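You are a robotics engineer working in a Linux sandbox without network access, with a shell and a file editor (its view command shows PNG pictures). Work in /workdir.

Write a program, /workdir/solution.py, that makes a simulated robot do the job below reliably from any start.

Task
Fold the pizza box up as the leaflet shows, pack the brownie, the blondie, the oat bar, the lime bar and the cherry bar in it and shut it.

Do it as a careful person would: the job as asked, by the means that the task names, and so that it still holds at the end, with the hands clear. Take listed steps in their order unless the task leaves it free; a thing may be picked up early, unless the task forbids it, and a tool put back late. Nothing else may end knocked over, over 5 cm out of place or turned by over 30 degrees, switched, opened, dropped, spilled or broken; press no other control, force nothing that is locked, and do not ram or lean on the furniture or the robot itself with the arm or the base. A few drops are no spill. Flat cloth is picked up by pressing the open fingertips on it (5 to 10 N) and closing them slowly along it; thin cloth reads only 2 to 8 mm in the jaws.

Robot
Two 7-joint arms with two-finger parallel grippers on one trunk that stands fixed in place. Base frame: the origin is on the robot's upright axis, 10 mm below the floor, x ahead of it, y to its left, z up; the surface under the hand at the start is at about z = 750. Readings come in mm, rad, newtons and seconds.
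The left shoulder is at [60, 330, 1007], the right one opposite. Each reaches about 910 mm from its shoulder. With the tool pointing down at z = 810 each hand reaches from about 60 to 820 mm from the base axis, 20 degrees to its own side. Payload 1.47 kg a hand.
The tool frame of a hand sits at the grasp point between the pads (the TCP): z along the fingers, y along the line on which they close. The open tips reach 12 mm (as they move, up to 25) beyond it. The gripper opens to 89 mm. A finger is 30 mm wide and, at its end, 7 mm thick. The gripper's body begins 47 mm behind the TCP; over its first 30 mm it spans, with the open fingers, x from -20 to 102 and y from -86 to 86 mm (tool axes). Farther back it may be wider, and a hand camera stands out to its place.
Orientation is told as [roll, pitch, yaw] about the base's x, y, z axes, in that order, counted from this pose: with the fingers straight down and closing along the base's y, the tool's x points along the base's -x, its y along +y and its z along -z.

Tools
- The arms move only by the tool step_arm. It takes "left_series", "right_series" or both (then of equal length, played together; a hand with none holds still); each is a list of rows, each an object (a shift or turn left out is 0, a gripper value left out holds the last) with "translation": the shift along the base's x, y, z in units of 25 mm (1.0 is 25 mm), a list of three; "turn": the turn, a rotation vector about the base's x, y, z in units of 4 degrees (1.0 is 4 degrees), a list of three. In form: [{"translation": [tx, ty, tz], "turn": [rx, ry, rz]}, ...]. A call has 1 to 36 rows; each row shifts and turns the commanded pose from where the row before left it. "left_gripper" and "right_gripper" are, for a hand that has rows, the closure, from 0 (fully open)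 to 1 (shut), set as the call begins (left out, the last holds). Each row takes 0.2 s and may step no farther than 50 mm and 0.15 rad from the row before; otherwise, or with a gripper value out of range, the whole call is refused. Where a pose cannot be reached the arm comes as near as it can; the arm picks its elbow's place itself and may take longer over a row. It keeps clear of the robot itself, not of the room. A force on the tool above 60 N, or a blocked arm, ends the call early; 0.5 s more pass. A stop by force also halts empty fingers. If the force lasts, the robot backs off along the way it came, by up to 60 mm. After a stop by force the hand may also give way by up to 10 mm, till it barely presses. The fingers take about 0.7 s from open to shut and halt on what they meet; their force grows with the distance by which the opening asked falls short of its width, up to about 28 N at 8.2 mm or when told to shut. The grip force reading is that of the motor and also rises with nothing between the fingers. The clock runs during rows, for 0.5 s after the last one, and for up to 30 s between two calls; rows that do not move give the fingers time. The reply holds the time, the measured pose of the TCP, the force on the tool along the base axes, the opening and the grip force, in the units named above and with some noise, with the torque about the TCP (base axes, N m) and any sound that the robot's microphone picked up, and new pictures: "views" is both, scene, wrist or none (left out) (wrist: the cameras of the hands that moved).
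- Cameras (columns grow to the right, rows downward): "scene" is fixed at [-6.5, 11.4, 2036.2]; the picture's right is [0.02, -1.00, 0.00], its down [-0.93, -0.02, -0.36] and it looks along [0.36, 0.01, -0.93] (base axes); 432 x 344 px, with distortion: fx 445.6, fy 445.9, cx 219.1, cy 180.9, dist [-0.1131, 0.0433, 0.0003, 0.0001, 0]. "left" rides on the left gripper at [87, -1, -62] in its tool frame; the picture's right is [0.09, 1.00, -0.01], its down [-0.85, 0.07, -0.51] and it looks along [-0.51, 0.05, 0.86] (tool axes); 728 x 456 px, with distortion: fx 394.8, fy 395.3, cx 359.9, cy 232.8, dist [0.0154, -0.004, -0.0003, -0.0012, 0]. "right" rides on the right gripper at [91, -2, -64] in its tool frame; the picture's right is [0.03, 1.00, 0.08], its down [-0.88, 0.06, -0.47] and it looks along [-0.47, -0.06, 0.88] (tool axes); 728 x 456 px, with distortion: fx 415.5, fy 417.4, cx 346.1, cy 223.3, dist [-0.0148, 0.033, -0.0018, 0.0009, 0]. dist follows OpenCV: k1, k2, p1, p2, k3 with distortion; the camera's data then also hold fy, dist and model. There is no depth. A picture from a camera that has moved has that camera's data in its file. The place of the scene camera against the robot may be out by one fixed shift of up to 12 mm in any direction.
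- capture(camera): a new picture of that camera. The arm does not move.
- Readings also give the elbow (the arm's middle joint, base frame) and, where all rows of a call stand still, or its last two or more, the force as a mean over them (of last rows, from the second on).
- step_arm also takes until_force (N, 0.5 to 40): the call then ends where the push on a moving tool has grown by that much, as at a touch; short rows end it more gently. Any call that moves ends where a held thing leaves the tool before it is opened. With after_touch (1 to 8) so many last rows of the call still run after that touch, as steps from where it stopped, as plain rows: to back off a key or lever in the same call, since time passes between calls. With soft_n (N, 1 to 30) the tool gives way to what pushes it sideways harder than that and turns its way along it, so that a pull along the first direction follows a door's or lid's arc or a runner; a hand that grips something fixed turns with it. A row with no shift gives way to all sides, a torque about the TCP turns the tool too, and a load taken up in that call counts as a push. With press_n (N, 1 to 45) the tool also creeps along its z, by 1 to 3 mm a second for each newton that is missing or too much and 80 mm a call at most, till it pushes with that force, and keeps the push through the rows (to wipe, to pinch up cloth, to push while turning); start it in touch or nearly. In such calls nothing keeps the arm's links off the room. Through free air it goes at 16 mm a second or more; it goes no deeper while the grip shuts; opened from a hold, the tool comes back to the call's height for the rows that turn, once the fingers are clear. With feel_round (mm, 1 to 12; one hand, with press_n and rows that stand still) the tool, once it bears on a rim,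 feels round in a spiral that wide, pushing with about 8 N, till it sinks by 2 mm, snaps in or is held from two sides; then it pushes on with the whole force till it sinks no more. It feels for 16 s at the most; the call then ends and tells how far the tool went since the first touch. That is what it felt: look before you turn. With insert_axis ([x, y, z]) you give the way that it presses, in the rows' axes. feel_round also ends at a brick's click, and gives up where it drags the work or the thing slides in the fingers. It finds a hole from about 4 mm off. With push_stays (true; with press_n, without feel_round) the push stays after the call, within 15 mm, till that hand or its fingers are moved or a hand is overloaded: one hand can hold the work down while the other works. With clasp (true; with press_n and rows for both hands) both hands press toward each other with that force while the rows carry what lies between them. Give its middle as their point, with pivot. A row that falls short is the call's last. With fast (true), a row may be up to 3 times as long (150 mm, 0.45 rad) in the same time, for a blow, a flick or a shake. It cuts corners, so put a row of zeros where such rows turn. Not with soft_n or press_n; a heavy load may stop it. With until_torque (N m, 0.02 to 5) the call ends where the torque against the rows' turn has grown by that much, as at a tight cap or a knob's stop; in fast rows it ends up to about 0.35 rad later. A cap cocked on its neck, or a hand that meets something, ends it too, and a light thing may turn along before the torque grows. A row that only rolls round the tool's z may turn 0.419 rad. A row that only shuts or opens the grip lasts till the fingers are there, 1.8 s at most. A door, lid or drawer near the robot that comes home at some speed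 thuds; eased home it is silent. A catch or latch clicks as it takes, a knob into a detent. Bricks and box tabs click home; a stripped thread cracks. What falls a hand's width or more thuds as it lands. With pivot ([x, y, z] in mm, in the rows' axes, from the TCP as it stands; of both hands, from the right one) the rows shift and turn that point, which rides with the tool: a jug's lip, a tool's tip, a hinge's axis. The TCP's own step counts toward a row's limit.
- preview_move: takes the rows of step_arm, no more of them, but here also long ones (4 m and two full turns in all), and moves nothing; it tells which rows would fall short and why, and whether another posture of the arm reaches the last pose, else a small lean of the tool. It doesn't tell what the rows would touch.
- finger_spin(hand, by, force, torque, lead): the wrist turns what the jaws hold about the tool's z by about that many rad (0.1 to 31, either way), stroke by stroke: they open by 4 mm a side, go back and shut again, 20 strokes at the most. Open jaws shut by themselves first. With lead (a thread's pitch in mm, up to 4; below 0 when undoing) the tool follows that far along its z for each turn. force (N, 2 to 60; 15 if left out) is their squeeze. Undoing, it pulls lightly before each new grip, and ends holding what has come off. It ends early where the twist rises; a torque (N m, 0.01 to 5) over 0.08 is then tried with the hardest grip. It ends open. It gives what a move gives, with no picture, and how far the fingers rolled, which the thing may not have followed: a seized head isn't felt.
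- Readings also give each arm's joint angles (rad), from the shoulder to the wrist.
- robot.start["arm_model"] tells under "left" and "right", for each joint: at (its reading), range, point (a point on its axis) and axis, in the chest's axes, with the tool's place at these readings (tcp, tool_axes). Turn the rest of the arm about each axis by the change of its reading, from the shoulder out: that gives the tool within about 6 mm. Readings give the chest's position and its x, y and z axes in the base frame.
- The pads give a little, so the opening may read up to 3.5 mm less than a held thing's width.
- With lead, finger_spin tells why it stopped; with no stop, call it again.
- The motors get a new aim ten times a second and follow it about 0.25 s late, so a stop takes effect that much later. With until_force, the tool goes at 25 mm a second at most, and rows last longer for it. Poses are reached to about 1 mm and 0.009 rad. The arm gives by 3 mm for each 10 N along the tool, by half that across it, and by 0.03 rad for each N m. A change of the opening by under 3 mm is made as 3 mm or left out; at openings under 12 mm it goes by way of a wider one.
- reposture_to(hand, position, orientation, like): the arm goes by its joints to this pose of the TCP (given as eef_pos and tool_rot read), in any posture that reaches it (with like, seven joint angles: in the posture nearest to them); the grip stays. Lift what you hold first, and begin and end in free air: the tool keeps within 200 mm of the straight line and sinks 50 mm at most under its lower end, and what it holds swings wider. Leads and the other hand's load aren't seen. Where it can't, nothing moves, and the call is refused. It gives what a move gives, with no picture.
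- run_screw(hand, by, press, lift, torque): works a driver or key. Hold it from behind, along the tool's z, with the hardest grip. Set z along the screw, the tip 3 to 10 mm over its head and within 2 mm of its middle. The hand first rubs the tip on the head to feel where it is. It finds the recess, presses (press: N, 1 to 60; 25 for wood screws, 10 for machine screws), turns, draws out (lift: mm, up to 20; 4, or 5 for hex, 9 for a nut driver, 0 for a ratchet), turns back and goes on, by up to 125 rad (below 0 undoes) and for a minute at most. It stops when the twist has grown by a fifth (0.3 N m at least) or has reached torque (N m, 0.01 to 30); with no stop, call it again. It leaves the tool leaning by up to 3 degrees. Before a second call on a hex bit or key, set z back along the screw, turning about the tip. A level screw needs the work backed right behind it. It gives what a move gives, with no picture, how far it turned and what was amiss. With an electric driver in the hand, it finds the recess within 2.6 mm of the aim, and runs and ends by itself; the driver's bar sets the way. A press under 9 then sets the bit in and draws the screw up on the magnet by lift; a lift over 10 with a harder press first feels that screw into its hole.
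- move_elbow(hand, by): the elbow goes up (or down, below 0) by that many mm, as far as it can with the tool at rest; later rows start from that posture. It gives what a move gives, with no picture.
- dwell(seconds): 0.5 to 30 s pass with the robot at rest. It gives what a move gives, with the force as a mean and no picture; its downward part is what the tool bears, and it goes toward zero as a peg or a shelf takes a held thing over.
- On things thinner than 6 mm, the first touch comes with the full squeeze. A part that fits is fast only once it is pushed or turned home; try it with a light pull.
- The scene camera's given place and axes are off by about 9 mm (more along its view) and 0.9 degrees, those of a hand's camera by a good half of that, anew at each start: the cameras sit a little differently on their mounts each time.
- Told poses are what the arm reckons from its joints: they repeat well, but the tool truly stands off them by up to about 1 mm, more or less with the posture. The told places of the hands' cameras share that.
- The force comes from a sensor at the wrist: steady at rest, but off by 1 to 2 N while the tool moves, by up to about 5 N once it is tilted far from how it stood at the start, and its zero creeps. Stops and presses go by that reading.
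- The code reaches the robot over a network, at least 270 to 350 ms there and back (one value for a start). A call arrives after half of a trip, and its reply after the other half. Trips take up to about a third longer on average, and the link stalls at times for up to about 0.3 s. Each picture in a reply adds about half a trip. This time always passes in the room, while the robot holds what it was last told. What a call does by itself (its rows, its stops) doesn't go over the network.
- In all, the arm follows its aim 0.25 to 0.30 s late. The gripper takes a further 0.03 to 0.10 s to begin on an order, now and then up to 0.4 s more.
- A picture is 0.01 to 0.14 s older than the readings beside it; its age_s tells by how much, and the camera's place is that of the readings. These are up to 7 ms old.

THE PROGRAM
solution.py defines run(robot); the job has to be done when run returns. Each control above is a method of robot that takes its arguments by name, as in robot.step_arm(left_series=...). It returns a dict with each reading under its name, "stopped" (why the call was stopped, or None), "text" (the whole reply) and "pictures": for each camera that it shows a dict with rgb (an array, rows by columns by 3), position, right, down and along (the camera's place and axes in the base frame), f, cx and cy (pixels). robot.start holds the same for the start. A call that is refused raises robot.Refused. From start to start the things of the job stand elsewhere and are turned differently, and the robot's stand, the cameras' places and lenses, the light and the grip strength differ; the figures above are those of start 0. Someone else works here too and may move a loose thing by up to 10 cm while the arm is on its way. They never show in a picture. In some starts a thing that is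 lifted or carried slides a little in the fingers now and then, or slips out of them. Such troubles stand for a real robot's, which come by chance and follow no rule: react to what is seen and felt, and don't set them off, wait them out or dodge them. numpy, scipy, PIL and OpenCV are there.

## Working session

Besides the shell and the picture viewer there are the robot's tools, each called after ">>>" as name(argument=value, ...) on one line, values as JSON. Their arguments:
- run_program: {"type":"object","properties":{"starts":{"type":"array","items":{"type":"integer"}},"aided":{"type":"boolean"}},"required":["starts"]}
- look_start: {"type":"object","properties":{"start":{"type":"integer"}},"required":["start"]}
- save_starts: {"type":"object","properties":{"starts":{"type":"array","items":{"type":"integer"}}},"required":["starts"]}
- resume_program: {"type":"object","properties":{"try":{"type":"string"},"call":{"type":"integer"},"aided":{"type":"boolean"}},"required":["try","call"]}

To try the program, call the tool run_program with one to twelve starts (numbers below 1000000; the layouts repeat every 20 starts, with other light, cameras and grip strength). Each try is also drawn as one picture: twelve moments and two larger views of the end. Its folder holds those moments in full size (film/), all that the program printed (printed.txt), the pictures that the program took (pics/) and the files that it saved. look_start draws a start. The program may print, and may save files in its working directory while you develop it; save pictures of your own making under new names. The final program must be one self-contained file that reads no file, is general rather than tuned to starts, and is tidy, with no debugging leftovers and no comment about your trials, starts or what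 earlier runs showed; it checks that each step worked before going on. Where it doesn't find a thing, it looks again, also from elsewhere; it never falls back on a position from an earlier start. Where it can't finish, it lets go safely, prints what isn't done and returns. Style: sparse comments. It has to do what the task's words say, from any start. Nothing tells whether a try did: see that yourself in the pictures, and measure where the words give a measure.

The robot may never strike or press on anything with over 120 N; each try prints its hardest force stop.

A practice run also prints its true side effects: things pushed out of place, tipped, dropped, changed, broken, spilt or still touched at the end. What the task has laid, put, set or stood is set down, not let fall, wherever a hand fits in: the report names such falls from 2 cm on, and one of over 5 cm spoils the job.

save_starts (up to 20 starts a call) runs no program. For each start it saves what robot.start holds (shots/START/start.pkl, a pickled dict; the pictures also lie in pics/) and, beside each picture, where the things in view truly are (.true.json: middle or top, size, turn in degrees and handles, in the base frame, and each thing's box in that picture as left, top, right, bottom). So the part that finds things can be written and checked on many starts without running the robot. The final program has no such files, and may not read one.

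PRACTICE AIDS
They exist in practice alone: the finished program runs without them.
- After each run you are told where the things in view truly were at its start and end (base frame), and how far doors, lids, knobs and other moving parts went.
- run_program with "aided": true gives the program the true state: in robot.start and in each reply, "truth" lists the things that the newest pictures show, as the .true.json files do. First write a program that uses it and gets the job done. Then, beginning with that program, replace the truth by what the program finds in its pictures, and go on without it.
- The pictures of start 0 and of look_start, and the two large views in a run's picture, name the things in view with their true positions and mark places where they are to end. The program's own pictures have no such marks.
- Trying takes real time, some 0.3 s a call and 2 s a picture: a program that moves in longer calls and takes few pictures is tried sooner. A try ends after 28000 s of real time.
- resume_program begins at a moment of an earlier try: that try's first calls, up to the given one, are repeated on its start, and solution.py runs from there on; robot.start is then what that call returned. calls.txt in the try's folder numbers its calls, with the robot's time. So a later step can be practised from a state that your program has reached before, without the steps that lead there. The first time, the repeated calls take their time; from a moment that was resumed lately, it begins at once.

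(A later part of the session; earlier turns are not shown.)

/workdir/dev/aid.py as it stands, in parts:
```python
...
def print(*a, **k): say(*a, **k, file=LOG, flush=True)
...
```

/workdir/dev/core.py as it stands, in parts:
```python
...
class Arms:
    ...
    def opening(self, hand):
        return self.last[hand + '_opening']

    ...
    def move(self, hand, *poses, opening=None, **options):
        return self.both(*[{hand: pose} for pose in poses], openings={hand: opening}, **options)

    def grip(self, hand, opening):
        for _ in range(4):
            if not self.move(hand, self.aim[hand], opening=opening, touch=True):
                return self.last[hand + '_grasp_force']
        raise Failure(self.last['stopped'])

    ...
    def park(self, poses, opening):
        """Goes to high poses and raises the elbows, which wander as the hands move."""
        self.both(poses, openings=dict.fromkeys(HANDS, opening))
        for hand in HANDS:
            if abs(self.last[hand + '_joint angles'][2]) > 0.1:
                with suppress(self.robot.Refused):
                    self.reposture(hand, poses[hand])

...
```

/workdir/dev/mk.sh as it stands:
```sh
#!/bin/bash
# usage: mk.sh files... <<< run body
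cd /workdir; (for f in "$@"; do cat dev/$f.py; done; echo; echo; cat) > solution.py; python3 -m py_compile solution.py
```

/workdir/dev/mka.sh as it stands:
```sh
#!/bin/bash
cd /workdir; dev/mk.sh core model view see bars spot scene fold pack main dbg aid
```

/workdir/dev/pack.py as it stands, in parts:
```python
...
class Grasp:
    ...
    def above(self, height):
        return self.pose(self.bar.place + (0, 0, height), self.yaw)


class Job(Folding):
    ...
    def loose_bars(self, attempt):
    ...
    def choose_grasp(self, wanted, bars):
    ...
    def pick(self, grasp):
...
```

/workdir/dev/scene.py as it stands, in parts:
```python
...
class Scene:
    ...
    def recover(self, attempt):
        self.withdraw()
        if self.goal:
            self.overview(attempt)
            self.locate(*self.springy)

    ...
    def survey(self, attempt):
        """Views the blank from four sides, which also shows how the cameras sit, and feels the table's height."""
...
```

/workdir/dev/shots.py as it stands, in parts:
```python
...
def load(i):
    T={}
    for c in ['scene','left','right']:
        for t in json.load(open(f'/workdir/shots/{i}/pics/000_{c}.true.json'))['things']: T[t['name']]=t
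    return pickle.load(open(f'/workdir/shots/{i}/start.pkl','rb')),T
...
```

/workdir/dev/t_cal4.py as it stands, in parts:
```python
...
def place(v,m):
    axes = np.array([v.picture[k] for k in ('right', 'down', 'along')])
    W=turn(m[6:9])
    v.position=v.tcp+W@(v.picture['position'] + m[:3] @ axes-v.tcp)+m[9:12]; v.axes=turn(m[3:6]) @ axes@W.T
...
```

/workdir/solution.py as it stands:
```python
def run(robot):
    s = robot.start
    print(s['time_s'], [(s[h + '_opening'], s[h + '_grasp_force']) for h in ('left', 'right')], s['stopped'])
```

```bash
cd /workdir && sed -n '/^def run/,$p' runs/148_*/solution.py; python3 - <<'E'
import pickle,glob
for f in sorted(glob.glob('runs/151_*/band.pkl'))[:3]:
    print(f)
    for name,h,w,e,rows in pickle.load(open(f,'rb')):
        print(' ',name,h,round(w,1),round(e,1),' '.join('%.1f:%.1f/%.1f%s'%(d,o,f,'' if f2==f else '>%.1f'%f2) for d,o,f,f2 in rows))
E
```

```text
def run(robot):
    a, h, w = Arms(robot), 'left', 41
    for d in (6, 5.5, 5, 4.5, 4, 3.7, 3.5, 3.2, 3, 2.7, 2.4, 2):
        s = '%g:' % d
        for i in range(3):
            t0 = a.last['time_s']; stop = a.move(h, a.aim[h], opening=w - d, touch=True)
            s += ' %.1fs %.1f/%.1f z%.1f%s' % (a.last['time_s'] - t0, w - a.opening(h), a.last['left_grasp_force'], a.force(h)[2], '*' * stop)
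        f = a.last['left_grasp_force']
        a.grip(h, 56)
        print(s)
        if f < .3: break
    a.move(h, a.aim[h] + (0, 0, 80, 0, 0, 0))
runs/151_start11/band.pkl
  brownie left 45.0 41.7 11.0:9.1/6.2 10.7:9.1/3.8 10.4:9.1/8.1>4.9 10.1:9.5/7.8 9.8:12.1/14.3>1.6 9.5:9.5/2.0 9.2:8.4/2.1 8.9:8.4/1.8 8.6:8.7/2.2 8.3:8.7/2.3 8.0:6.9/4.2 7.7:7.3/0.8>1.4 7.4:8.7/14.5>1.4 7.1:6.9/0.6 6.8:6.5/2.5 6.5:6.9/1.5 6.2:6.9/1.3>0.9 5.9:5.8/0.3
  cherry bar right 43.0 42.4 7.0:2.7/11.0 6.8:3.0/12.1 6.6:3.0/11.2 6.3:2.7/9.3 6.1:2.7/9.7 5.9:2.7/9.7 5.7:2.7/8.6 5.5:2.7/7.4 5.2:2.7/8.3 5.0:2.7/7.5 4.8:2.3/6.6 4.6:2.3/6.6 4.4:2.3/5.6 4.1:2.3/6.0 3.9:2.3/5.6 3.7:2.3/5.1 3.5:1.9/4.0 3.3:2.3/3.2 3.0:1.6/3.1 2.8:4.9/15.2>0.7 2.6:2.3/0.9 2.4:1.9/1.3 2.2:1.9/0.3
  lime bar right 43.0 42.4 7.0:1.9/15.3 6.8:1.9/13.5 6.6:1.9/13.1 6.3:1.9/12.0 6.1:1.6/12.0 5.9:1.6/11.8 5.7:1.6/11.7 5.5:1.6/12.2 5.2:1.6/11.5 5.0:1.6/11.1 4.8:1.6/9.3 4.6:1.6/9.4 4.4:1.6/9.1 4.1:0.8/8.3 3.9:0.8/7.9 3.7:0.8/6.5 3.5:0.8/6.4 3.3:0.8/7.2 3.0:0.5/6.4 2.8:0.5/5.5 2.6:0.8/5.8 2.4:0.5/5.1 2.2:0.5/4.4 1.9:0.5/4.5 1.7:0.1/2.6 1.5:0.1/2.4
  blondie left 41.0 40.7 7.0:1.4/15.3 6.8:1.4/13.0 6.6:1.4/12.7 6.3:1.4/12.8 6.1:1.4/11.9 5.9:1.4/11.3 5.7:1.4/11.3 5.5:1.4/12.4 5.2:1.4/10.3 5.0:1.4/11.3 4.8:1.0/9.5 4.6:1.0/9.2 4.4:1.0/8.9 4.1:1.0/9.4 3.9:1.0/7.9 3.7:1.0/8.2 3.5:1.0/8.0 3.3:1.0/7.1 3.0:0.7/5.8 2.8:0.7/5.3 2.6:0.7/5.9 2.4:0.7/5.2 2.2:0.7/4.5 1.9:0.7/3.7 1.7:0.3/2.8 1.5:0.7/7.4>2.8
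  oat bar left 47.0 43.5 7.0:2.6/11.7 6.8:2.6/11.1 6.6:2.6/11.2 6.3:2.6/11.8 6.1:2.6/11.4 5.9:2.6/10.9 5.7:2.2/9.5 5.5:2.2/9.6 5.2:2.2/8.1 5.0:2.2/8.3 4.8:2.2/8.2 4.6:1.9/6.2 4.4:1.9/6.5 4.1:1.9/7.7 3.9:1.5/5.1 3.7:1.9/5.7 3.5:1.9/5.3 3.3:1.9/5.6 3.0:1.5/4.5 2.8:1.1/2.7 2.6:1.5/3.6 2.4:1.1/2.8 2.2:1.1/2.3 1.9:1.1/2.9 1.7:1.1/2.4 1.5:1.1/1.6
runs/151_start122/band.pkl
  cherry bar right 47.0 46.0 7.0:3.4/11.9 6.8:3.4/10.7 6.6:3.4/9.8 6.3:3.0/8.3 6.1:3.0/7.7 5.9:3.0/9.2 5.7:3.0/7.2 5.5:3.0/7.0 5.2:2.6/6.6 5.0:2.6/5.3 4.8:2.6/6.9 4.6:2.6/5.9 4.4:2.6/6.7 4.1:2.1/4.6 3.9:2.1/5.0 3.7:1.9/3.5 3.5:3.0/8.3>1.5 3.3:3.0/1.2 3.0:2.6/0.8 2.8:2.6/0.2
  blondie left 44.0 42.5 7.0:2.9/12.5 6.8:2.9/12.4 6.6:2.9/12.1 6.3:2.9/12.4 6.1:2.4/10.2 5.9:2.4/10.3 5.7:2.4/10.0 5.5:2.4/9.2 5.2:2.4/9.4 5.0:2.4/7.9 4.8:2.0/7.4 4.6:2.0/7.4 4.4:2.0/6.0 4.1:2.0/5.8 3.9:2.0/5.0 3.7:2.0/5.3 3.5:1.5/3.4 3.3:2.0/4.9 3.0:1.5/3.5 2.8:1.1/3.3 2.6:1.1/3.1 2.4:1.1/3.2 2.2:1.1/2.6 1.9:1.1/2.2 1.7:2.9/22.6>0.2
  brownie right 48.0 44.0 11.0:8.8/7.0 10.7:8.4/6.7 10.4:8.4/6.0 10.1:8.0/6.2 9.8:8.0/5.6 9.5:7.5/5.7 9.2:7.5/5.6 8.9:7.3/4.3 8.6:6.9/4.0 8.3:6.4/3.9 8.0:6.4/3.4 7.7:6.4/2.9 7.4:6.4/2.5 7.1:-2.4/0.1>1.7 6.8:6.4/2.4 6.5:5.5/1.6 6.2:6.4/3.2 5.9:5.1/1.4 5.6:6.4/8.5>1.2 5.3:4.9/1.4 5.0:4.9/0.7 4.7:4.0/0.6 4.4:4.0/0.4 4.1:5.1/2.4>1.4 3.8:3.1/0.7 3.5:2.9/1.2 3.2:2.9/0.6
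  lime bar left 47.0 45.4 7.0:2.1/14.9 6.8:2.1/15.4 6.6:2.1/14.9 6.3:2.1/13.7 6.1:1.9/12.1 5.9:1.9/12.0 5.7:1.9/11.9 5.5:1.9/10.1 5.2:1.9/10.0 5.0:1.9/9.6 4.8:1.5/8.6 4.6:1.5/8.9 4.4:1.5/8.9 4.1:1.5/7.6 3.9:1.5/7.0 3.7:1.5/7.6 3.5:1.0/5.9 3.3:1.0/5.4 3.0:1.0/5.5 2.8:1.5/6.0 2.6:0.6/3.8 2.4:1.0/5.7 2.2:0.6/2.6 1.9:0.6/1.7 1.7:0.6/3.1 1.5:0.6/2.6
  oat bar right 44.0 41.2 7.0:2.4/14.8 6.8:2.4/15.0 6.6:2.4/14.0 6.3:2.4/12.1 6.1:2.4/12.5 5.9:2.0/11.5 5.7:2.0/9.7 5.5:2.0/9.8 5.2:2.0/10.1 5.0:2.0/9.6 4.8:2.0/10.0 4.6:2.0/9.5 4.4:1.5/7.2 4.1:1.5/6.9 3.9:1.5/7.2 3.7:1.5/5.4 3.5:1.5/5.7 3.3:1.5/6.1 3.0:1.1/3.8 2.8:1.5/5.7 2.6:1.1/3.3 2.4:1.1/3.1 2.2:1.1/2.3 1.9:1.1/2.5 1.7:0.9/2.5 1.5:0.9/0.8
runs/151_start128/band.pkl
  oat bar left 44.0 41.2 7.0:1.9/12.1 6.8:1.9/11.3 6.6:1.9/10.9 6.3:1.9/11.8 6.1:1.6/11.2 5.9:1.6/10.5 5.7:1.6/8.9 5.5:1.6/8.4 5.2:1.6/8.3 5.0:1.6/7.7 4.8:1.6/8.7 4.6:1.6/8.1 4.4:1.1/6.9 4.1:1.1/7.4 3.9:1.1/6.2 3.7:1.1/6.0 3.5:1.1/5.2 3.3:1.1/5.7 3.0:1.1/5.8 2.8:0.8/3.9 2.6:0.8/3.1 2.4:0.8/2.6 2.2:0.8/3.2 1.9:0.8/2.7 1.7:0.8/2.6 1.5:0.8/3.1
  cherry bar right 46.0 44.5 7.0:2.8/9.5 6.8:2.8/9.0 6.6:2.8/8.4 6.3:2.8/9.2 6.1:2.8/8.9 5.9:2.8/8.1 5.7:2.3/7.5 5.5:2.3/6.4 5.2:2.3/7.2 5.0:2.3/6.8 4.8:2.3/6.5 4.6:2.3/5.8 4.4:2.1/5.1 4.1:2.3/6.0 3.9:2.1/4.0 3.7:2.1/4.6 3.5:1.5/4.2 3.3:1.5/3.4 3.0:1.5/2.6 2.8:1.5/2.2 2.6:1.5/3.0 2.4:1.5/3.0 2.2:3.6/22.4>2.3 1.9:3.6/21.9>2.3 1.7:1.3/1.9 1.5:0.8/1.0
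  lime bar right 46.0 44.8 7.0:2.1/12.0 6.8:2.1/11.5 6.6:2.1/11.1 6.3:2.1/10.8 6.1:2.1/9.8 5.9:2.1/9.0 5.7:2.1/8.9 5.5:2.1/8.8 5.2:1.5/8.2 5.0:1.5/8.9 4.8:1.5/7.6 4.6:1.5/7.6 4.4:1.5/6.4 4.1:1.5/5.8 3.9:1.5/5.3 3.7:1.5/5.5 3.5:1.5/5.9 3.3:1.3/3.3 3.0:1.3/4.1 2.8:1.3/3.8 2.6:1.3/3.5 2.4:1.3/2.8 2.2:1.3/2.9 1.9:1.3/2.8 1.7:1.3/4.2 1.5:0.8/2.1
  blondie left 45.0 43.8 7.0:2.6/10.7 6.8:2.6/10.8 6.6:2.6/10.0 6.3:2.1/9.1 6.1:2.1/8.5 5.9:2.1/8.6 5.7:2.1/8.5 5.5:2.1/8.6 5.2:2.1/7.1 5.0:2.1/6.9 4.8:1.8/6.1 4.6:1.8/5.7 4.4:1.8/5.8 4.1:1.8/5.6 3.9:1.8/5.3 3.7:1.3/4.0 3.5:1.8/4.7 3.3:1.3/3.7 3.0:1.3/2.6 2.8:1.3/2.9 2.6:1.3/3.2 2.4:1.3/3.1 2.2:1.3/2.8 1.9:3.4/22.9>0.9 1.7:1.1/1.0 1.5:1.1/0.7
  brownie left 47.0 43.9 11.0:9.3/4.7 10.7:8.5/4.2 10.4:9.0/4.4 10.1:8.5/3.6 9.8:8.3/3.7 9.5:7.7/3.3 9.2:7.7/3.7 8.9:7.7/3.3 8.6:7.5/3.2 8.3:7.5/3.4 8.0:6.7/2.0 7.7:7.0/2.3 7.4:6.2/2.8 7.1:5.9/1.6 6.8:6.2/2.5 6.5:5.4/2.2 6.2:5.9/2.2 5.9:4.9/1.5 5.6:4.6/1.1 5.3:4.6/2.1 5.0:4.6/1.3 4.7:4.1/1.1 4.4:3.8/0.5 4.1:3.3/1.0 3.8:3.8/1.3 3.5:3.3/1.4 3.2:3.1/0.7
```

```bash
cd /workdir
cat > dev/t_travel.txt <<'E'
class Lab(Dev):
    def call(self, h, o):
        a = self.arms; t0 = a.last['time_s']
        stop = a.move(h, a.aim[h], opening=o, touch=True)
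        return a.last['time_s'] - t0, a.opening(h), a.last[h + '_grasp_force'], stop
    def squeeze(self, g):
        a, h = self.arms, g.hand
        t = min([t for n, t in self.T.items() if n.endswith(('bar', 'ie'))], key=lambda t: np.linalg.norm(g.bar.place[:2] - t['centre'][:2]))
        w = t['size'][0]; rows = []; ask = w - (5.5 if t['name'] == 'brownie' else 1.8); now = g.opening
        for i in range(42):
            D = (3.1, 6, 14)[i // 14]
            if abs(ask + D - now) < 3.05: a.grip(h, ask + D + 3.2)
            a.grip(h, ask + D)
            r = [self.call(h, ask), self.call(h, ask)]
            if r[0][3] or r[1][3] or r[1][2] > 5 or r[0][2] > 5: r.append(self.call(h, ask))
            rows.append((D, w - ask, r)); now = ask; f = r[-1][2]
            ask += -.7 if f < .5 else -.3 if f < 1.6 else .3 if f > 3.2 else 0
            if w - ask > 13: break
        OUT.append((t['name'], h, w, g.bar.size[0], rows))
        a.grip(h, g.opening)
        a.move(h, g.above(40), g.above(150))
OUT = []
def run(robot):
    j = Lab(robot); j.survey(0)
    bars = j.loose_bars(0)
    for b in bars:
        g = j.choose_grasp([b], bars)
        try:
            if g: j.pick(g)
        except Failure as e: j.recover(1)
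        j.arms.park({hand: vec(430, 210 * s, 1070, 9, 0, 0) for hand, s in SIGN.items()}, FULL_OPEN)
    pickle.dump(OUT, open('band.pkl', 'wb'))
E
cat dev/aid.py | head -80; cat dev/t_travel.txt | dev/mka.sh; python3 -c "import ast;ast.parse(open('solution.py').read())"
```

```text
import pickle, traceback
REC = []
say = print
LOG = open('log.txt', 'w')
def print(*a, **k): say(*a, **k, file=LOG, flush=True)
def squash(r):
    r = {k: v for k, v in r.items() if k not in ('text', 'arm_model')}
    r['pictures'] = {c: dict(p, rgb=cv2.imencode('.png', p['rgb'])[1]) for c, p in r['pictures'].items()}
    return r

HEARD = []
class Spy:
    def __init__(self, robot): self.r = robot
    def __getattr__(self, k):
        f = getattr(self.r, k)
        if k not in ('step_arm', 'dwell', 'reposture_to'): return f
        def g(**kw):
            r = f(**kw); HEARD.extend(l for l in r['text'].split('\n') if 'heard' in l)
            if r['left_elbow'][1] > 368: HEARD.append('ELBOW %d' % r['left_elbow'][1])
            return r
        return g

class Dev(Job):
    def __init__(self, robot): super().__init__(Spy(robot))
    cheat = False; stage = ''; T = {}; quiet = ()
    def look(self, cameras=None, tray=None):
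        rs = [(c, {**self.arms.last, **self.robot.capture(camera=c)}) for c in cameras or self.cameras]
        self.T = {t['name']: t for c, r in rs for t in r.get('truth') or []}
        REC.append(dict(stage=self.stage, shots=[(c, squash(r)) for c, r in rs], T=self.T, mounts=dict(self.mounts), folds=dict(self.folds),
                        box=self.box and (*self.box.origin, self.box.yaw, self.box.mirror), state=self.state(), time=self.arms.last['time_s']))
        return [View(c, r, self.mounts[c], tray) for c, r in rs]
    def state(self):
        f = lambda F: F and (*F.origin, F.yaw, F.mirror)
        b = lambda B: B and (*B.place, B.frame.yaw, tuple(B.size))
        return dict(goal=f(self.goal), leaflet=f(self.leaflet), slab=b(self.slab), packed=[b(x) for x in self.packed], cameras=self.cameras, springy=self.springy)
    def locate(self, *free, **kw):
        before, folds = self.box, dict(self.folds)
        try: out = super().locate(*free, **kw)
        except Failure: print('  L%d lost %.2f' % (len(REC) - 1, self.match)); raise
        finally: REC[-1]['free'] = free
        G = true_frame(self.T, self.box.origin[2])
        print('  L%d t=%.0f ok %.2f' % (len(REC) - 1, self.arms.last['time_s'], self.match), 'moved %.1f' % apart(before, self.box),
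              G and 'err %s %.1f' % (G.local(self.box.origin)[:2], self.box.yaw - G.yaw), self.changes(), *['%s:%.0f' % (''.join(w[0] for w in n.split()), self.folds[n]) for n in free + ('lid',) * ('back' in free) + ('back',) * ('lid' in free)])
        self.seen = dict(self.folds)
        if self.cheat:
            self.folds = folds
            if G and apart(G, self.box) > 3: self.box = G
        return out
    def truly(self, *names):
        print('  seen', {n: round(self.seen[n], 1) for n in names})
        return [self.told[dict(back='bw', lid='lid')[n]] for n in names]
    told = {}
    def changes(self):
        now = {s: self.T['pizza box ' + n]['now'] for n, s in SHORT.items() if 'pizza box ' + n in self.T}
        new = {s: v for s, v in now.items() if abs(v - self.told.get(s, 0)) > 1.5}
        self.told = {**self.told, **new}
        return ' '.join('%s=%.0f' % kv for kv in new.items())
    def note(self, tag, look=False, bar=None):
        a, F = self.arms, self.box
        if look: self.look()
        elif bar is None and not tag.startswith(('grip', 'reach')) and 'truth' in self.robot.start: self.T = truth(self.robot, [self.front if tag in ('nudged', 'raised', 'over', 'low', 'home', 'latched', 'half', 'in', 'gape 6', 'away') else self.rear])
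        if bar is not None:
            T = [t for n, t in self.T.items() if not n.startswith('pizza')]
            t = min(T, key=lambda t: np.linalg.norm(bar.place[:2] - t['centre'][:2])) if T else None
            print(' ', tag, F.local(bar.place), 'q %.2f' % bar.quality, t and (t['name'], bar.place[:2] - t['centre'][:2], round(wrap(bar.frame.yaw - t['yaw'], 90)), bar.size[::2] - t['size'][::2]))
        elif tag == 'nudged' and self.T: G = true_frame(self.T); print('  nudged', G and (G.local(F.origin)[:2], round(F.yaw - G.yaw, 1)))
        elif tag.startswith('grip'): print('  ', tag, end='')
        else: print(' ', tag, *['%s F%s' % (F.local(a.tip(h)), np.int32(np.round(a.force(h) @ F.axes))) for h in (self.front, self.rear) if F.local(a.tip(h))[2] < 85 or np.linalg.norm(a.force(h)) > 2.5], self.changes(), HEARD[:] or ''); HEARD.clear()

def dev_run(job, first=0, last=99, tries=None):
    for title, step in STEPS[first:last + 1]:
        for attempt in range(tries or ATTEMPTS):
            job.stage = step; print(step, attempt or '')
            try:
                if attempt: job.recover(attempt)
                job.make_room()
                getattr(job, step)(attempt)
                if step == 'survey' and job.T:
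                    G = true_frame(job.T); print('  err', G.local(job.box.origin), job.cameras, 'slab', job.slab.place, job.slab.size, round(job.slab.quality, 2), 'goal', job.goal.origin, job.goal.yaw, 'leaflet', job.leaflet.origin[0], job.leaflet.yaw)
```

>>> run_program(starts=[153,130,128], aided=true)

```text
start 153: the program ran to its end; ended at 994 s after 734 calls; force stops 0; side effects: brownie broken; blondie broken; picture: runs/159_start153/film.png
truly, at the start (base frame, mm): pizza box middle [380.0, -63.0, 732.0], turned -5.0 degrees; brownie middle [650.0, 147.0, 754.0], turned -28.0 degrees; pizza box inside top [380.0, -61.0, 733.0], turned -5.0 degrees; blondie middle [621.0, -104.0, 753.0], turned -115.0 degrees; oat bar middle [628.0, -31.0, 754.0], turned -113.0 degrees; lime bar middle [638.0, 56.0, 753.0], turned -81.0 degrees; cherry bar middle [610.0, -183.0, 753.0], turned -163.0 degrees; pizza box back wall middle [390.0, 52.0, 732.0], turned to -0.0 degrees (shut 90.0, open 0.0); pizza box lid middle [400.0, 162.0, 732.0], turned to 0.0 degrees (shut 90.0, open 0.0); pizza box front wall middle [370.0, -179.0, 732.0], turned to -0.0 degrees (shut 90.0, open 0.0); pizza box right front ear middle [480.0, -190.0, 732.0], turned to -0.0 degrees (shut 90.0, open 0.0); pizza box wall top middle [368.0, -206.0, 732.0], turned to -0.0 degrees (shut 90.0, open 0.0); pizza box inner wall middle [365.0, -233.0, 732.0], turned to 0.0 degrees (shut 90.0, open 0.0); pizza box left back ear middle [280.0, 61.0, 732.0], turned to 0.0 degrees (shut 90.0, open 0.0); pizza box left lid wing middle [300.0, 174.0, 732.0], turned to 0.0 degrees (shut 90.0, open 0.0); pizza box right lid wing middle [500.0, 157.0, 732.0], turned to 0.0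 degrees (shut 90.0, open 0.0)
truly, at the end (base frame, mm): pizza box middle [380.0, -63.0, 732.0], turned -5.0 degrees; brownie middle [654.0, 144.0, 754.0], turned -28.0 degrees; pizza box inside top [380.0, -61.0, 734.0], turned -5.0 degrees; blondie middle [620.0, -104.0, 753.0], turned -116.0 degrees; oat bar middle [629.0, -31.0, 754.0], turned -113.0 degrees; lime bar middle [639.0, 55.0, 753.0], turned -81.0 degrees; cherry bar middle [611.0, -182.0, 753.0], turned -163.0 degrees; pizza box lid middle [400.0, 162.0, 732.0], turned to 0.0 degrees (shut 90.0, open 0.0); pizza box right front ear middle [480.0, -190.0, 732.0], turned to 0.0 degrees (shut 90.0, open 0.0); pizza box lid flap middle [409.0, 268.0, 732.0], turned to 0.0 degrees (shut 90.0, open 0.0); pizza box wall top middle [368.0, -206.0, 732.0], turned to 0.0 degrees (shut 90.0, open 0.0); pizza box front wall middle [370.0, -179.0, 732.0], turned to 0.0 degrees (shut 90.0, open 0.0); pizza box inner wall middle [365.0, -233.0, 732.0], turned to 0.0 degrees (shut 90.0, open 0.0); pizza box right lid wing middle [500.0, 157.0, 732.0], turned to 0.0 degrees (shut 90.0, open 0.0); pizza box left lid wing middle [300.0, 174.0, 732.0], turned to 0.0 degrees (shut 90.0, open 0.0); pizza box right side middle [490.0, -73.0, 732.0], turned to -0.0 degrees (shut 90.0, open 0.0)
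truly, parts that move: pizza box back wall turns from 90 (shut) to 0 (open) degrees: -0 at the start, -0 to -0 on the way, -0 at the end; pizza box lid turns from 90 (shut) to 0 (open) degrees: 0 at the start, 0 to 0 on the way, 0 at the end; pizza box front wall turns from 90 (shut) to 0 (open) degrees: -0 at the start, -0 to -0 on the way, 0 at the end; pizza box right front ear turns from 90 (shut) to 0 (open) degrees: -0 at the start, -0 to -0 on the way, 0 at the end; pizza box wall top turns from 90 (shut) to 0 (open) degrees: -0 at the start, -0 to -0 on the way, 0 at the end; pizza box inner wall turns from 90 (shut) to 0 (open) degrees: 0 at the start, 0 to 0 on the way, 0 at the end; pizza box left back ear turns from 90 (shut) to 0 (open) degrees: 0 at the start, 0 to 0 on the way, 0 at the end; pizza box left lid wing turns from 90 (shut) to 0 (open) degrees: 0 at the start, 0 to 0 on the way, 0 at the end

start 130: the program ran to its end; ended at 1057 s after 750 calls; force stops 0; side effects: cherry bar broken; picture: runs/159_start130/film.png
truly, at the start (base frame, mm): pizza box middle [452.0, 169.0, 745.0], turned -22.0 degrees; brownie middle [708.0, -21.0, 766.0], turned 16.0 degrees; pizza box inside top [452.0, 171.0, 747.0], turned -22.0 degrees; blondie middle [700.0, -113.0, 767.0], turned 23.0 degrees; oat bar middle [707.0, 160.0, 767.0], turned 1.0 degrees; lime bar middle [691.0, -182.0, 767.0], turned -70.0 degrees; cherry bar middle [689.0, 66.0, 767.0], turned -95.0 degrees; juicer base middle [601.0, -645.0, 801.0], turned -90.0 degrees; drip dish middle [412.0, -579.0, 752.0], turned -35.0 degrees; juice beaker middle [453.0, -803.0, 777.0], turned -88.0 degrees; pizza box left side middle [349.0, 210.0, 745.0],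 turned to 0.0 degrees (shut 90.0, open 0.0); pizza box left front ear middle [306.0, 101.0, 745.0], turned to -0.0 degrees (shut 90.0, open 0.0); pizza box front wall middle [409.0, 62.0, 745.0], turned to -0.0 degrees (shut 90.0, open 0.0); pizza box wall top middle [399.0, 36.0, 745.0], turned to -0.0 degrees (shut 90.0, open 0.0); spindle block middle [612.0, -811.0, 758.0], turned -61.0 degrees; pizza box inner wall middle [389.0, 11.0, 745.0], turned to 0.0 degrees (shut 90.0, open 0.0)
truly, at the end (base frame, mm): pizza box middle [453.0, 170.0, 745.0], turned -22.0 degrees; brownie middle [720.0, -18.0, 766.0], turned 16.0 degrees; pizza box inside top [453.0, 171.0, 747.0], turned -22.0 degrees; blondie middle [700.0, -112.0, 767.0], turned 23.0 degrees; oat bar middle [707.0, 159.0, 767.0], turned 2.0 degrees; lime bar middle [691.0, -182.0, 767.0], turned -70.0 degrees; cherry bar middle [689.0, 65.0, 767.0], turned -95.0 degrees; pizza box left side middle [350.0, 211.0, 745.0], turned to 0.0 degrees (shut 90.0, open 0.0); pizza box back wall middle [496.0, 277.0, 745.0], turned to -0.0 degrees (shut 90.0, open 0.0); pizza box left back ear middle [393.0, 318.0, 745.0], turned to 0.0 degrees (shut 90.0, open 0.0); pizza box front wall middle [409.0, 62.0, 745.0], turned to 0.0 degrees (shut 90.0, open 0.0); pizza box right side middle [555.0, 128.0, 745.0], turned to 0.0 degrees (shut 90.0, open 0.0); pizza box left front ear middle [306.0, 102.0, 745.0], turned to 0.0 degrees (shut 90.0, open 0.0); pizza box right back ear middle [598.0, 235.0, 745.0], turned to 0.0 degrees (shut 90.0, open 0.0); pizza box wall top middle [399.0, 37.0, 745.0], turned to -0.0 degrees (shut 90.0, open 0.0); pulp strainer middle [502.0, -400.0, 757.0], turned -63.0 degrees
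truly, parts that move: pizza box left side turns from 90 (shut) to 0 (open) degrees: 0 at the start, 0 to 0 on the way, 0 at the end; pizza box left front ear turns from 90 (shut) to 0 (open) degrees: -0 at the start, -0 to -0 on the way, 0 at the end; pizza box front wall turns from 90 (shut) to 0 (open) degrees: -0 at the start, -0 to -0 on the way, 0 at the end; pizza box wall top turns from 90 (shut) to 0 (open) degrees: -0 at the start, -0 to -0 on the way, -0 at the end; pizza box inner wall turns from 90 (shut) to 0 (open) degrees: 0 at the start, 0 to 0 on the way, -0 at the end; pizza box left back ear turns from 90 (shut) to 0 (open) degrees: 0 at the start, 0 to 0 on the way, 0 at the end; pizza box back wall turns from 90 (shut) to 0 (open) degrees: -0 at the start, -0 to -0 on the way, -0 at the end; pizza box right side turns from 90 (shut) to 0 (open) degrees: 0 at the start, 0 to 0 on the way, 0 at the end

start 128: the program ran to its end; ended at 1022 s after 746 calls; force stops 0; side effects: none; picture: runs/159_start128/film.png
truly, at the start (base frame, mm): pizza box middle [389.0, 18.0, 747.0], turned 9.0 degrees; brownie middle [636.0, 197.0, 770.0], turned -163.0 degrees; pizza box inside top [389.0, 20.0, 748.0], turned 9.0 degrees; blondie middle [626.0, 115.0, 769.0], turned -54.0 degrees; oat bar middle [604.0, 22.0, 769.0], turned -64.0 degrees; lime bar middle [595.0, -48.0, 769.0], turned 94.0 degrees; cherry bar middle [575.0, -156.0, 769.0], turned 154.0 degrees; pizza box right front ear middle [517.0, -80.0, 747.0], turned to -0.0 degrees (shut 90.0, open 0.0); pizza box right back ear middle [480.0, 149.0, 747.0], turned to 0.0 degrees (shut 90.0, open 0.0); pizza box back wall middle [371.0, 133.0, 747.0], turned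 to -0.0 degrees (shut 90.0, open 0.0); pizza box inner wall middle [416.0, -150.0, 747.0], turned to 0.0 degrees (shut 90.0, open 0.0); box leaflet middle [783.0, -23.0, 878.0], turned -94.0 degrees; pizza box right lid wing middle [453.0, 261.0, 747.0], turned to 0.0 degrees (shut 90.0, open 0.0); pizza box lid middle [354.0, 242.0, 747.0], turned to 0.0 degrees (shut 90.0, open 0.0); pizza box wall top middle [411.0, -123.0, 747.0], turned to -0.0 degrees (shut 90.0, open 0.0); pizza box right side middle [498.0, 36.0, 747.0], turned to 0.0 degrees (shut 90.0, open 0.0)
truly, at the end (base frame, mm): pizza box middle [389.0, 19.0, 747.0], turned 9.0 degrees; brownie middle [637.0, 194.0, 770.0], turned -163.0 degrees; pizza box inside top [389.0, 20.0, 748.0], turned 9.0 degrees; blondie middle [625.0, 113.0, 769.0], turned -54.0 degrees; oat bar middle [603.0, 21.0, 769.0], turned -65.0 degrees; lime bar middle [594.0, -48.0, 769.0], turned 94.0 degrees; cherry bar middle [575.0, -154.0, 769.0], turned 154.0 degrees; pizza box right lid wing middle [453.0, 261.0, 747.0], turned to 0.0 degrees (shut 90.0, open 0.0); pizza box inner wall middle [416.0, -150.0, 747.0], turned to 0.0 degrees (shut 90.0, open 0.0); pizza box right back ear middle [480.0, 149.0, 747.0], turned to 0.0 degrees (shut 90.0, open 0.0); pizza box lid middle [354.0, 242.0, 747.0], turned to 0.0 degrees (shut 90.0, open 0.0); pizza box wall top middle [411.0, -123.0, 747.0], turned to 0.0 degrees (shut 90.0, open 0.0); pizza box back wall middle [371.0, 133.0, 747.0], turned to -0.0 degrees (shut 90.0, open 0.0); pizza box front wall middle [407.0, -96.0, 747.0], turned to 0.0 degrees (shut 90.0, open 0.0); pizza box right front ear middle [517.0, -80.0, 747.0], turned to 0.0 degrees (shut 90.0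, open 0.0); pizza box left front ear middle [298.0, -115.0, 747.0], turned to 0.0 degrees (shut 90.0, open 0.0)
truly, parts that move: pizza box right front ear turns from 90 (shut) to 0 (open) degrees: -0 at the start, -0 to -0 on the way, 0 at the end; pizza box right back ear turns from 90 (shut) to 0 (open) degrees: 0 at the start, 0 to 0 on the way, 0 at the end; pizza box back wall turns from 90 (shut) to 0 (open) degrees: -0 at the start, -0 to -0 on the way, -0 at the end; pizza box inner wall turns from 90 (shut) to 0 (open) degrees: 0 at the start, 0 to 0 on the way, 0 at the end; pizza box right lid wing turns from 90 (shut) to 0 (open) degrees: 0 at the start, 0 to 0 on the way, 0 at the end; pizza box lid turns from 90 (shut) to 0 (open) degrees: 0 at the start, 0 to 0 on the way, 0 at the end; pizza box wall top turns from 90 (shut) to 0 (open) degrees: -0 at the start, -0 to -0 on the way, 0 at the end; pizza box right side turns from 90 (shut) to 0 (open) degrees: 0 at the start, 0 to 0 on the way, -0 at the end
```

```bash
cd /workdir && python3 - <<'E'
import pickle,glob,collections
N=collections.Counter();S=collections.Counter();L=collections.Counter()
for f in sorted(glob.glob('runs/159_*/band.pkl')):
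    print(f)
    for name,h,w,e,rows in pickle.load(open(f,'rb')):
        print(' ',name,h,round(w,1),round(e,1),'d:',' '.join('%.1f'%r[1] for r in rows[1::4]))
        for i,(D,d,r) in enumerate(rows):
            N[D]+=1; L[D]+=r[0][0]>1.55
            s=any(c[2]>5.5 or c[3] or w-c[1]>d+.6 for c in r)
            S[D]+=s
            if s: print('     ',i,D,'%.1f'%d,' '.join('%.1fs %.1f/%.1f%s'%(c[0],w-c[1],c[2],'*'*c[3]) for c in r))
print(N,S,L)
E
```

```text
runs/159_start128/band.pkl
  oat bar left 44.0 41.2 d: 1.8 1.8 1.5 1.5 1.5 1.5 1.5 1.5 1.5 1.5 1.5
      10 3.1 1.2 1.5s -2.0/0.0 0.9s 0.3/0.9* 1.0s 0.3/1.5
      23 6 1.2 1.2s 2.4/23.3 0.9s 0.3/1.8* 1.0s 0.3/1.9
  cherry bar right 46.0 44.5 d: 1.8 1.8 1.8 1.8 2.1 2.1 2.1 2.1 2.4 2.4 2.4
      1 3.1 1.8 1.0s 2.3/16.2 0.8s 1.3/1.6* 1.1s 1.3/2.1
      3 3.1 1.8 1.0s 2.1/6.0 0.8s 1.3/1.6* 1.0s 1.3/2.1
      4 3.1 1.8 1.8s 1.3/1.7* 1.0s 1.3/1.5 1.1s 1.3/1.8
      5 3.1 1.8 1.8s 1.3/1.6* 1.1s 1.3/2.2 1.0s 1.3/1.6
      6 3.1 1.8 1.8s 1.3/1.9* 1.0s 1.3/1.7 1.1s 1.3/2.1
      7 3.1 1.8 1.8s 1.3/1.2* 1.0s 1.3/2.1 1.1s 1.3/1.6
      8 3.1 1.8 1.9s 1.3/1.6* 1.1s 1.3/1.9 1.1s 1.3/1.9
      9 3.1 1.8 1.8s 1.3/1.3* 1.1s 1.3/2.2 1.0s 1.3/1.9
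      11 3.1 1.8 1.7s 1.3/2.5* 1.1s 1.3/1.9 1.1s 1.3/2.0
      12 3.1 1.8 1.8s 1.3/1.0* 1.0s 1.3/2.1 1.1s 1.3/2.0
      14 6 1.8 1.2s 3.9/20.7 0.9s 1.3/2.0* 1.0s 1.3/1.8
      15 6 1.8 1.8s 1.3/1.9* 1.0s 1.3/1.7 1.0s 1.3/1.4
      19 6 2.1 2.0s 1.3/2.0* 1.0s 1.3/1.5 1.1s 1.3/1.9
      22 6 2.1 1.4s 3.9/20.6 0.8s 1.3/2.6* 1.1s 1.3/2.1
      25 6 2.1 1.8s 1.3/1.5* 1.1s 1.3/1.8 1.0s 1.3/1.6
      28 14 2.1 1.4s 3.9/20.2 0.8s 1.3/2.1* 1.0s 1.3/2.2
      31 14 2.1 1.3s 3.9/21.6 0.8s 1.3/1.7* 1.1s 1.3/1.5
  blondie left 45.0 43.9 d: 1.8 2.4 2.4 2.7 2.7 3.0 2.7 3.0 3.3 3.3 3.0
      2 3.1 1.8 1.1s 2.1/17.4 0.8s 1.3/0.6* 1.0s 1.3/1.2
      9 3.1 2.4 1.6s -1.0/0.0 0.8s 1.8/1.3* 1.1s 1.8/1.4
      20 6 2.7 2.0s 1.8/1.0* 1.1s 1.8/1.2 1.1s 1.8/0.9
      30 14 3.0 2.0s 2.1/0.9* 1.0s 2.1/0.9 1.1s 2.1/1.4
      39 14 3.0 1.9s 2.1/0.8* 1.1s 2.1/2.0 1.0s 2.1/2.0
      41 14 3.0 2.1s 2.1/0.9* 1.1s 2.1/1.9 1.1s 2.1/2.2
  lime bar right 46.0 44.7 d: 1.8 1.8 1.8 1.8 1.8 1.8 1.8 1.8 1.8 1.8 1.8
  brownie left 47.0 43.8 d: 5.8 6.4 6.4 6.4 6.7 7.0 7.0 7.0 7.3 7.3 7.3
      14 6 6.4 1.4s 5.9/8.0 1.1s 5.9/2.4 1.0s 5.9/1.5
runs/159_start130/band.pkl
  lime bar right 41.0 39.8 d: 1.8 1.8 1.8 1.5 1.5 1.8 1.8 1.8 1.8 1.8 1.8
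      11 3.1 1.5 1.1s 2.1/22.6 0.8s -0.5/0.2* 1.1s 1.0/3.6
      15 6 1.5 1.9s 0.7/1.0* 1.1s 0.7/1.4 1.1s 0.7/1.7
      17 6 1.5 1.9s 0.7/1.5* 1.0s 0.7/1.7 1.1s 0.7/1.4
      36 14 1.5 1.9s 0.7/1.0* 1.1s 0.7/1.1 1.1s 0.7/1.4
  oat bar left 43.0 40.5 d: 1.8 1.8 1.8 1.8 1.5 2.4 2.4 2.7 3.0 2.7 3.3
      16 6 1.5 1.8s -0.5/0.0* 1.1s 1.5/2.0 1.1s 1.5/2.0
      23 6 2.1 1.7s 1.5/0.1* 1.9s 1.5/1.4 1.1s 1.5/1.4
      25 6 2.4 1.9s 0.7/0.1* 1.1s 2.1/2.4 1.0s 2.1/3.2
      27 6 2.4 1.8s 1.8/0.5* 1.1s 1.8/0.8 1.0s 1.8/0.8
      29 14 2.7 1.8s 1.8/1.3* 1.1s 1.8/0.9 1.1s 1.8/1.5
      33 14 3.0 1.4s 4.1/23.0 0.8s 2.1/1.2* 1.1s 2.1/1.6
      35 14 3.0 1.3s 4.7/20.9 0.8s 1.0/0.1* 1.1s 2.7/3.5
  blondie right 46.0 44.4 d: 1.8 1.8 1.8 1.8 1.8 1.8 1.8 1.8 1.8 1.8 1.8
  cherry bar left 41.0 39.7 d: 1.8 3.8 5.5 6.8 8.0 8.6 8.3 9.2 10.2 10.9 12.2
      1 3.1 1.8 1.1s 3.0/20.4 0.8s 2.1/0.1* 1.2s 2.1/0.2
      5 3.1 3.8 2.2s 4.2/0.1* 0.8s 4.2/0.1* 1.1s 4.2/0.1
      11 3.1 5.8 1.9s 6.2/0.2* 1.0s 5.9/1.3 1.1s 5.3/0.9
      13 3.1 6.8 1.8s 7.1/0.8* 1.0s 6.5/1.0 1.1s 6.5/1.1
      26 6 8.3 1.3s 9.7/22.7 0.8s 6.2/0.0* 1.0s 9.1/1.4
      31 14 9.5 2.0s 9.1/0.4* 1.1s 9.1/1.1 1.1s 9.1/0.4
      34 14 10.2 1.3s 10.6/15.5 0.8s 8.2/0.0* 1.1s 10.6/1.8
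      39 14 11.2 1.3s 12.6/21.1 0.7s 11.1/0.0* 1.1s 10.6/0.4
  brownie right 44.0 41.4 d: 5.5 4.6 4.0 4.0 4.0 4.0 4.0 4.0 3.7 3.7 4.0
      2 3.1 5.2 2.1s 4.0/4.2* 1.9s 4.0/3.3 1.1s 4.0/3.6
      18 6 4.0 1.8s 2.8/3.2* 1.1s 2.8/2.1 1.0s 2.8/1.8
      28 14 4.0 1.3s 4.0/8.8 0.7s -5.6/0.1* 1.1s 3.1/2.1
      35 14 3.7 1.3s 4.0/7.6 0.8s 2.8/2.0* 1.1s 2.8/1.7
      38 14 3.7 1.5s 8.0/14.9 0.8s 3.1/5.8* 1.0s 2.8/1.8*
      40 14 3.7 1.4s 7.5/15.6 1.1s 2.8/1.7 1.2s 2.8/1.5
runs/159_start153/band.pkl
  cherry bar right 46.0 44.5 d: 1.8 1.8 1.8 1.8 1.8 1.5 1.8 1.8 1.2 1.5 1.8
      0 3.1 1.8 1.0s 1.3/6.4 0.9s 0.7/2.3* 1.0s 0.7/2.4
      19 6 1.5 1.9s 2.8/21.8* 1.0s 2.8/21.4 1.0s 2.8/22.1
      32 14 1.5 1.9s -0.8/0.0* 1.1s 0.7/3.1 1.0s 0.7/3.4
      39 14 1.5 1.9s 0.7/0.6* 1.0s 0.4/1.2 1.1s 0.4/1.2
  oat bar right 46.0 42.7 d: 1.8 1.8 1.8 1.8 1.8 1.8 1.8 1.8 1.8 1.8 1.8
  blondie right 42.0 41.7 d: 1.8 1.8 1.8 1.8 1.8 1.8 1.8 1.5 3.9 4.5 6.1
      29 14 1.5 1.3s 2.1/15.3 0.8s -0.9/0.2* 1.0s 2.1/0.0
      37 14 4.5 1.9s 2.4/0.0* 1.0s 5.1/0.6 1.0s 5.1/0.5
  lime bar left 46.0 44.3 d: 1.5 1.8 1.8 1.8 1.8 1.5 1.5 1.5 1.5 1.5 1.5
  brownie left 42.0 39.4 d: 5.8 5.8 6.1 6.1 6.4 7.6 8.8 9.4 10.0 10.3 10.6
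      0 3.1 5.5 1.5s 3.9/5.2* 1.0s 5.1/2.0 1.0s 5.1/1.4
      15 6 6.1 1.2s 6.9/7.3 0.8s 4.8/2.4* 1.0s 5.7/1.7*
      16 6 6.1 1.9s 5.7/0.9* 0.8s 5.7/1.3* 1.8s 5.7/0.9
      18 6 6.7 1.2s 9.3/18.9 0.8s 5.7/0.0* 1.6s 6.3/1.1
      20 6 7.3 1.2s 11.1/14.9 0.8s 6.3/1.1* 1.0s 6.3/1.1
      21 6 7.6 1.3s 9.3/15.7 0.8s 6.0/0.5* 1.5s 7.2/1.0
      23 6 8.2 1.7s 6.9/3.5* 1.5s 7.2/1.2 1.0s 7.5/0.8
      26 6 9.1 1.7s 7.5/3.0* 1.1s 9.6/1.5 1.0s 9.6/2.0
      27 6 9.1 1.9s 8.7/2.5* 0.8s 8.7/1.5* 1.8s 8.7/1.9
Counter({3.1: 210, 6: 210, 14: 210}) Counter({6: 25, 3.1: 21, 14: 20}) Counter({3.1: 93, 6: 20, 14: 15})
```

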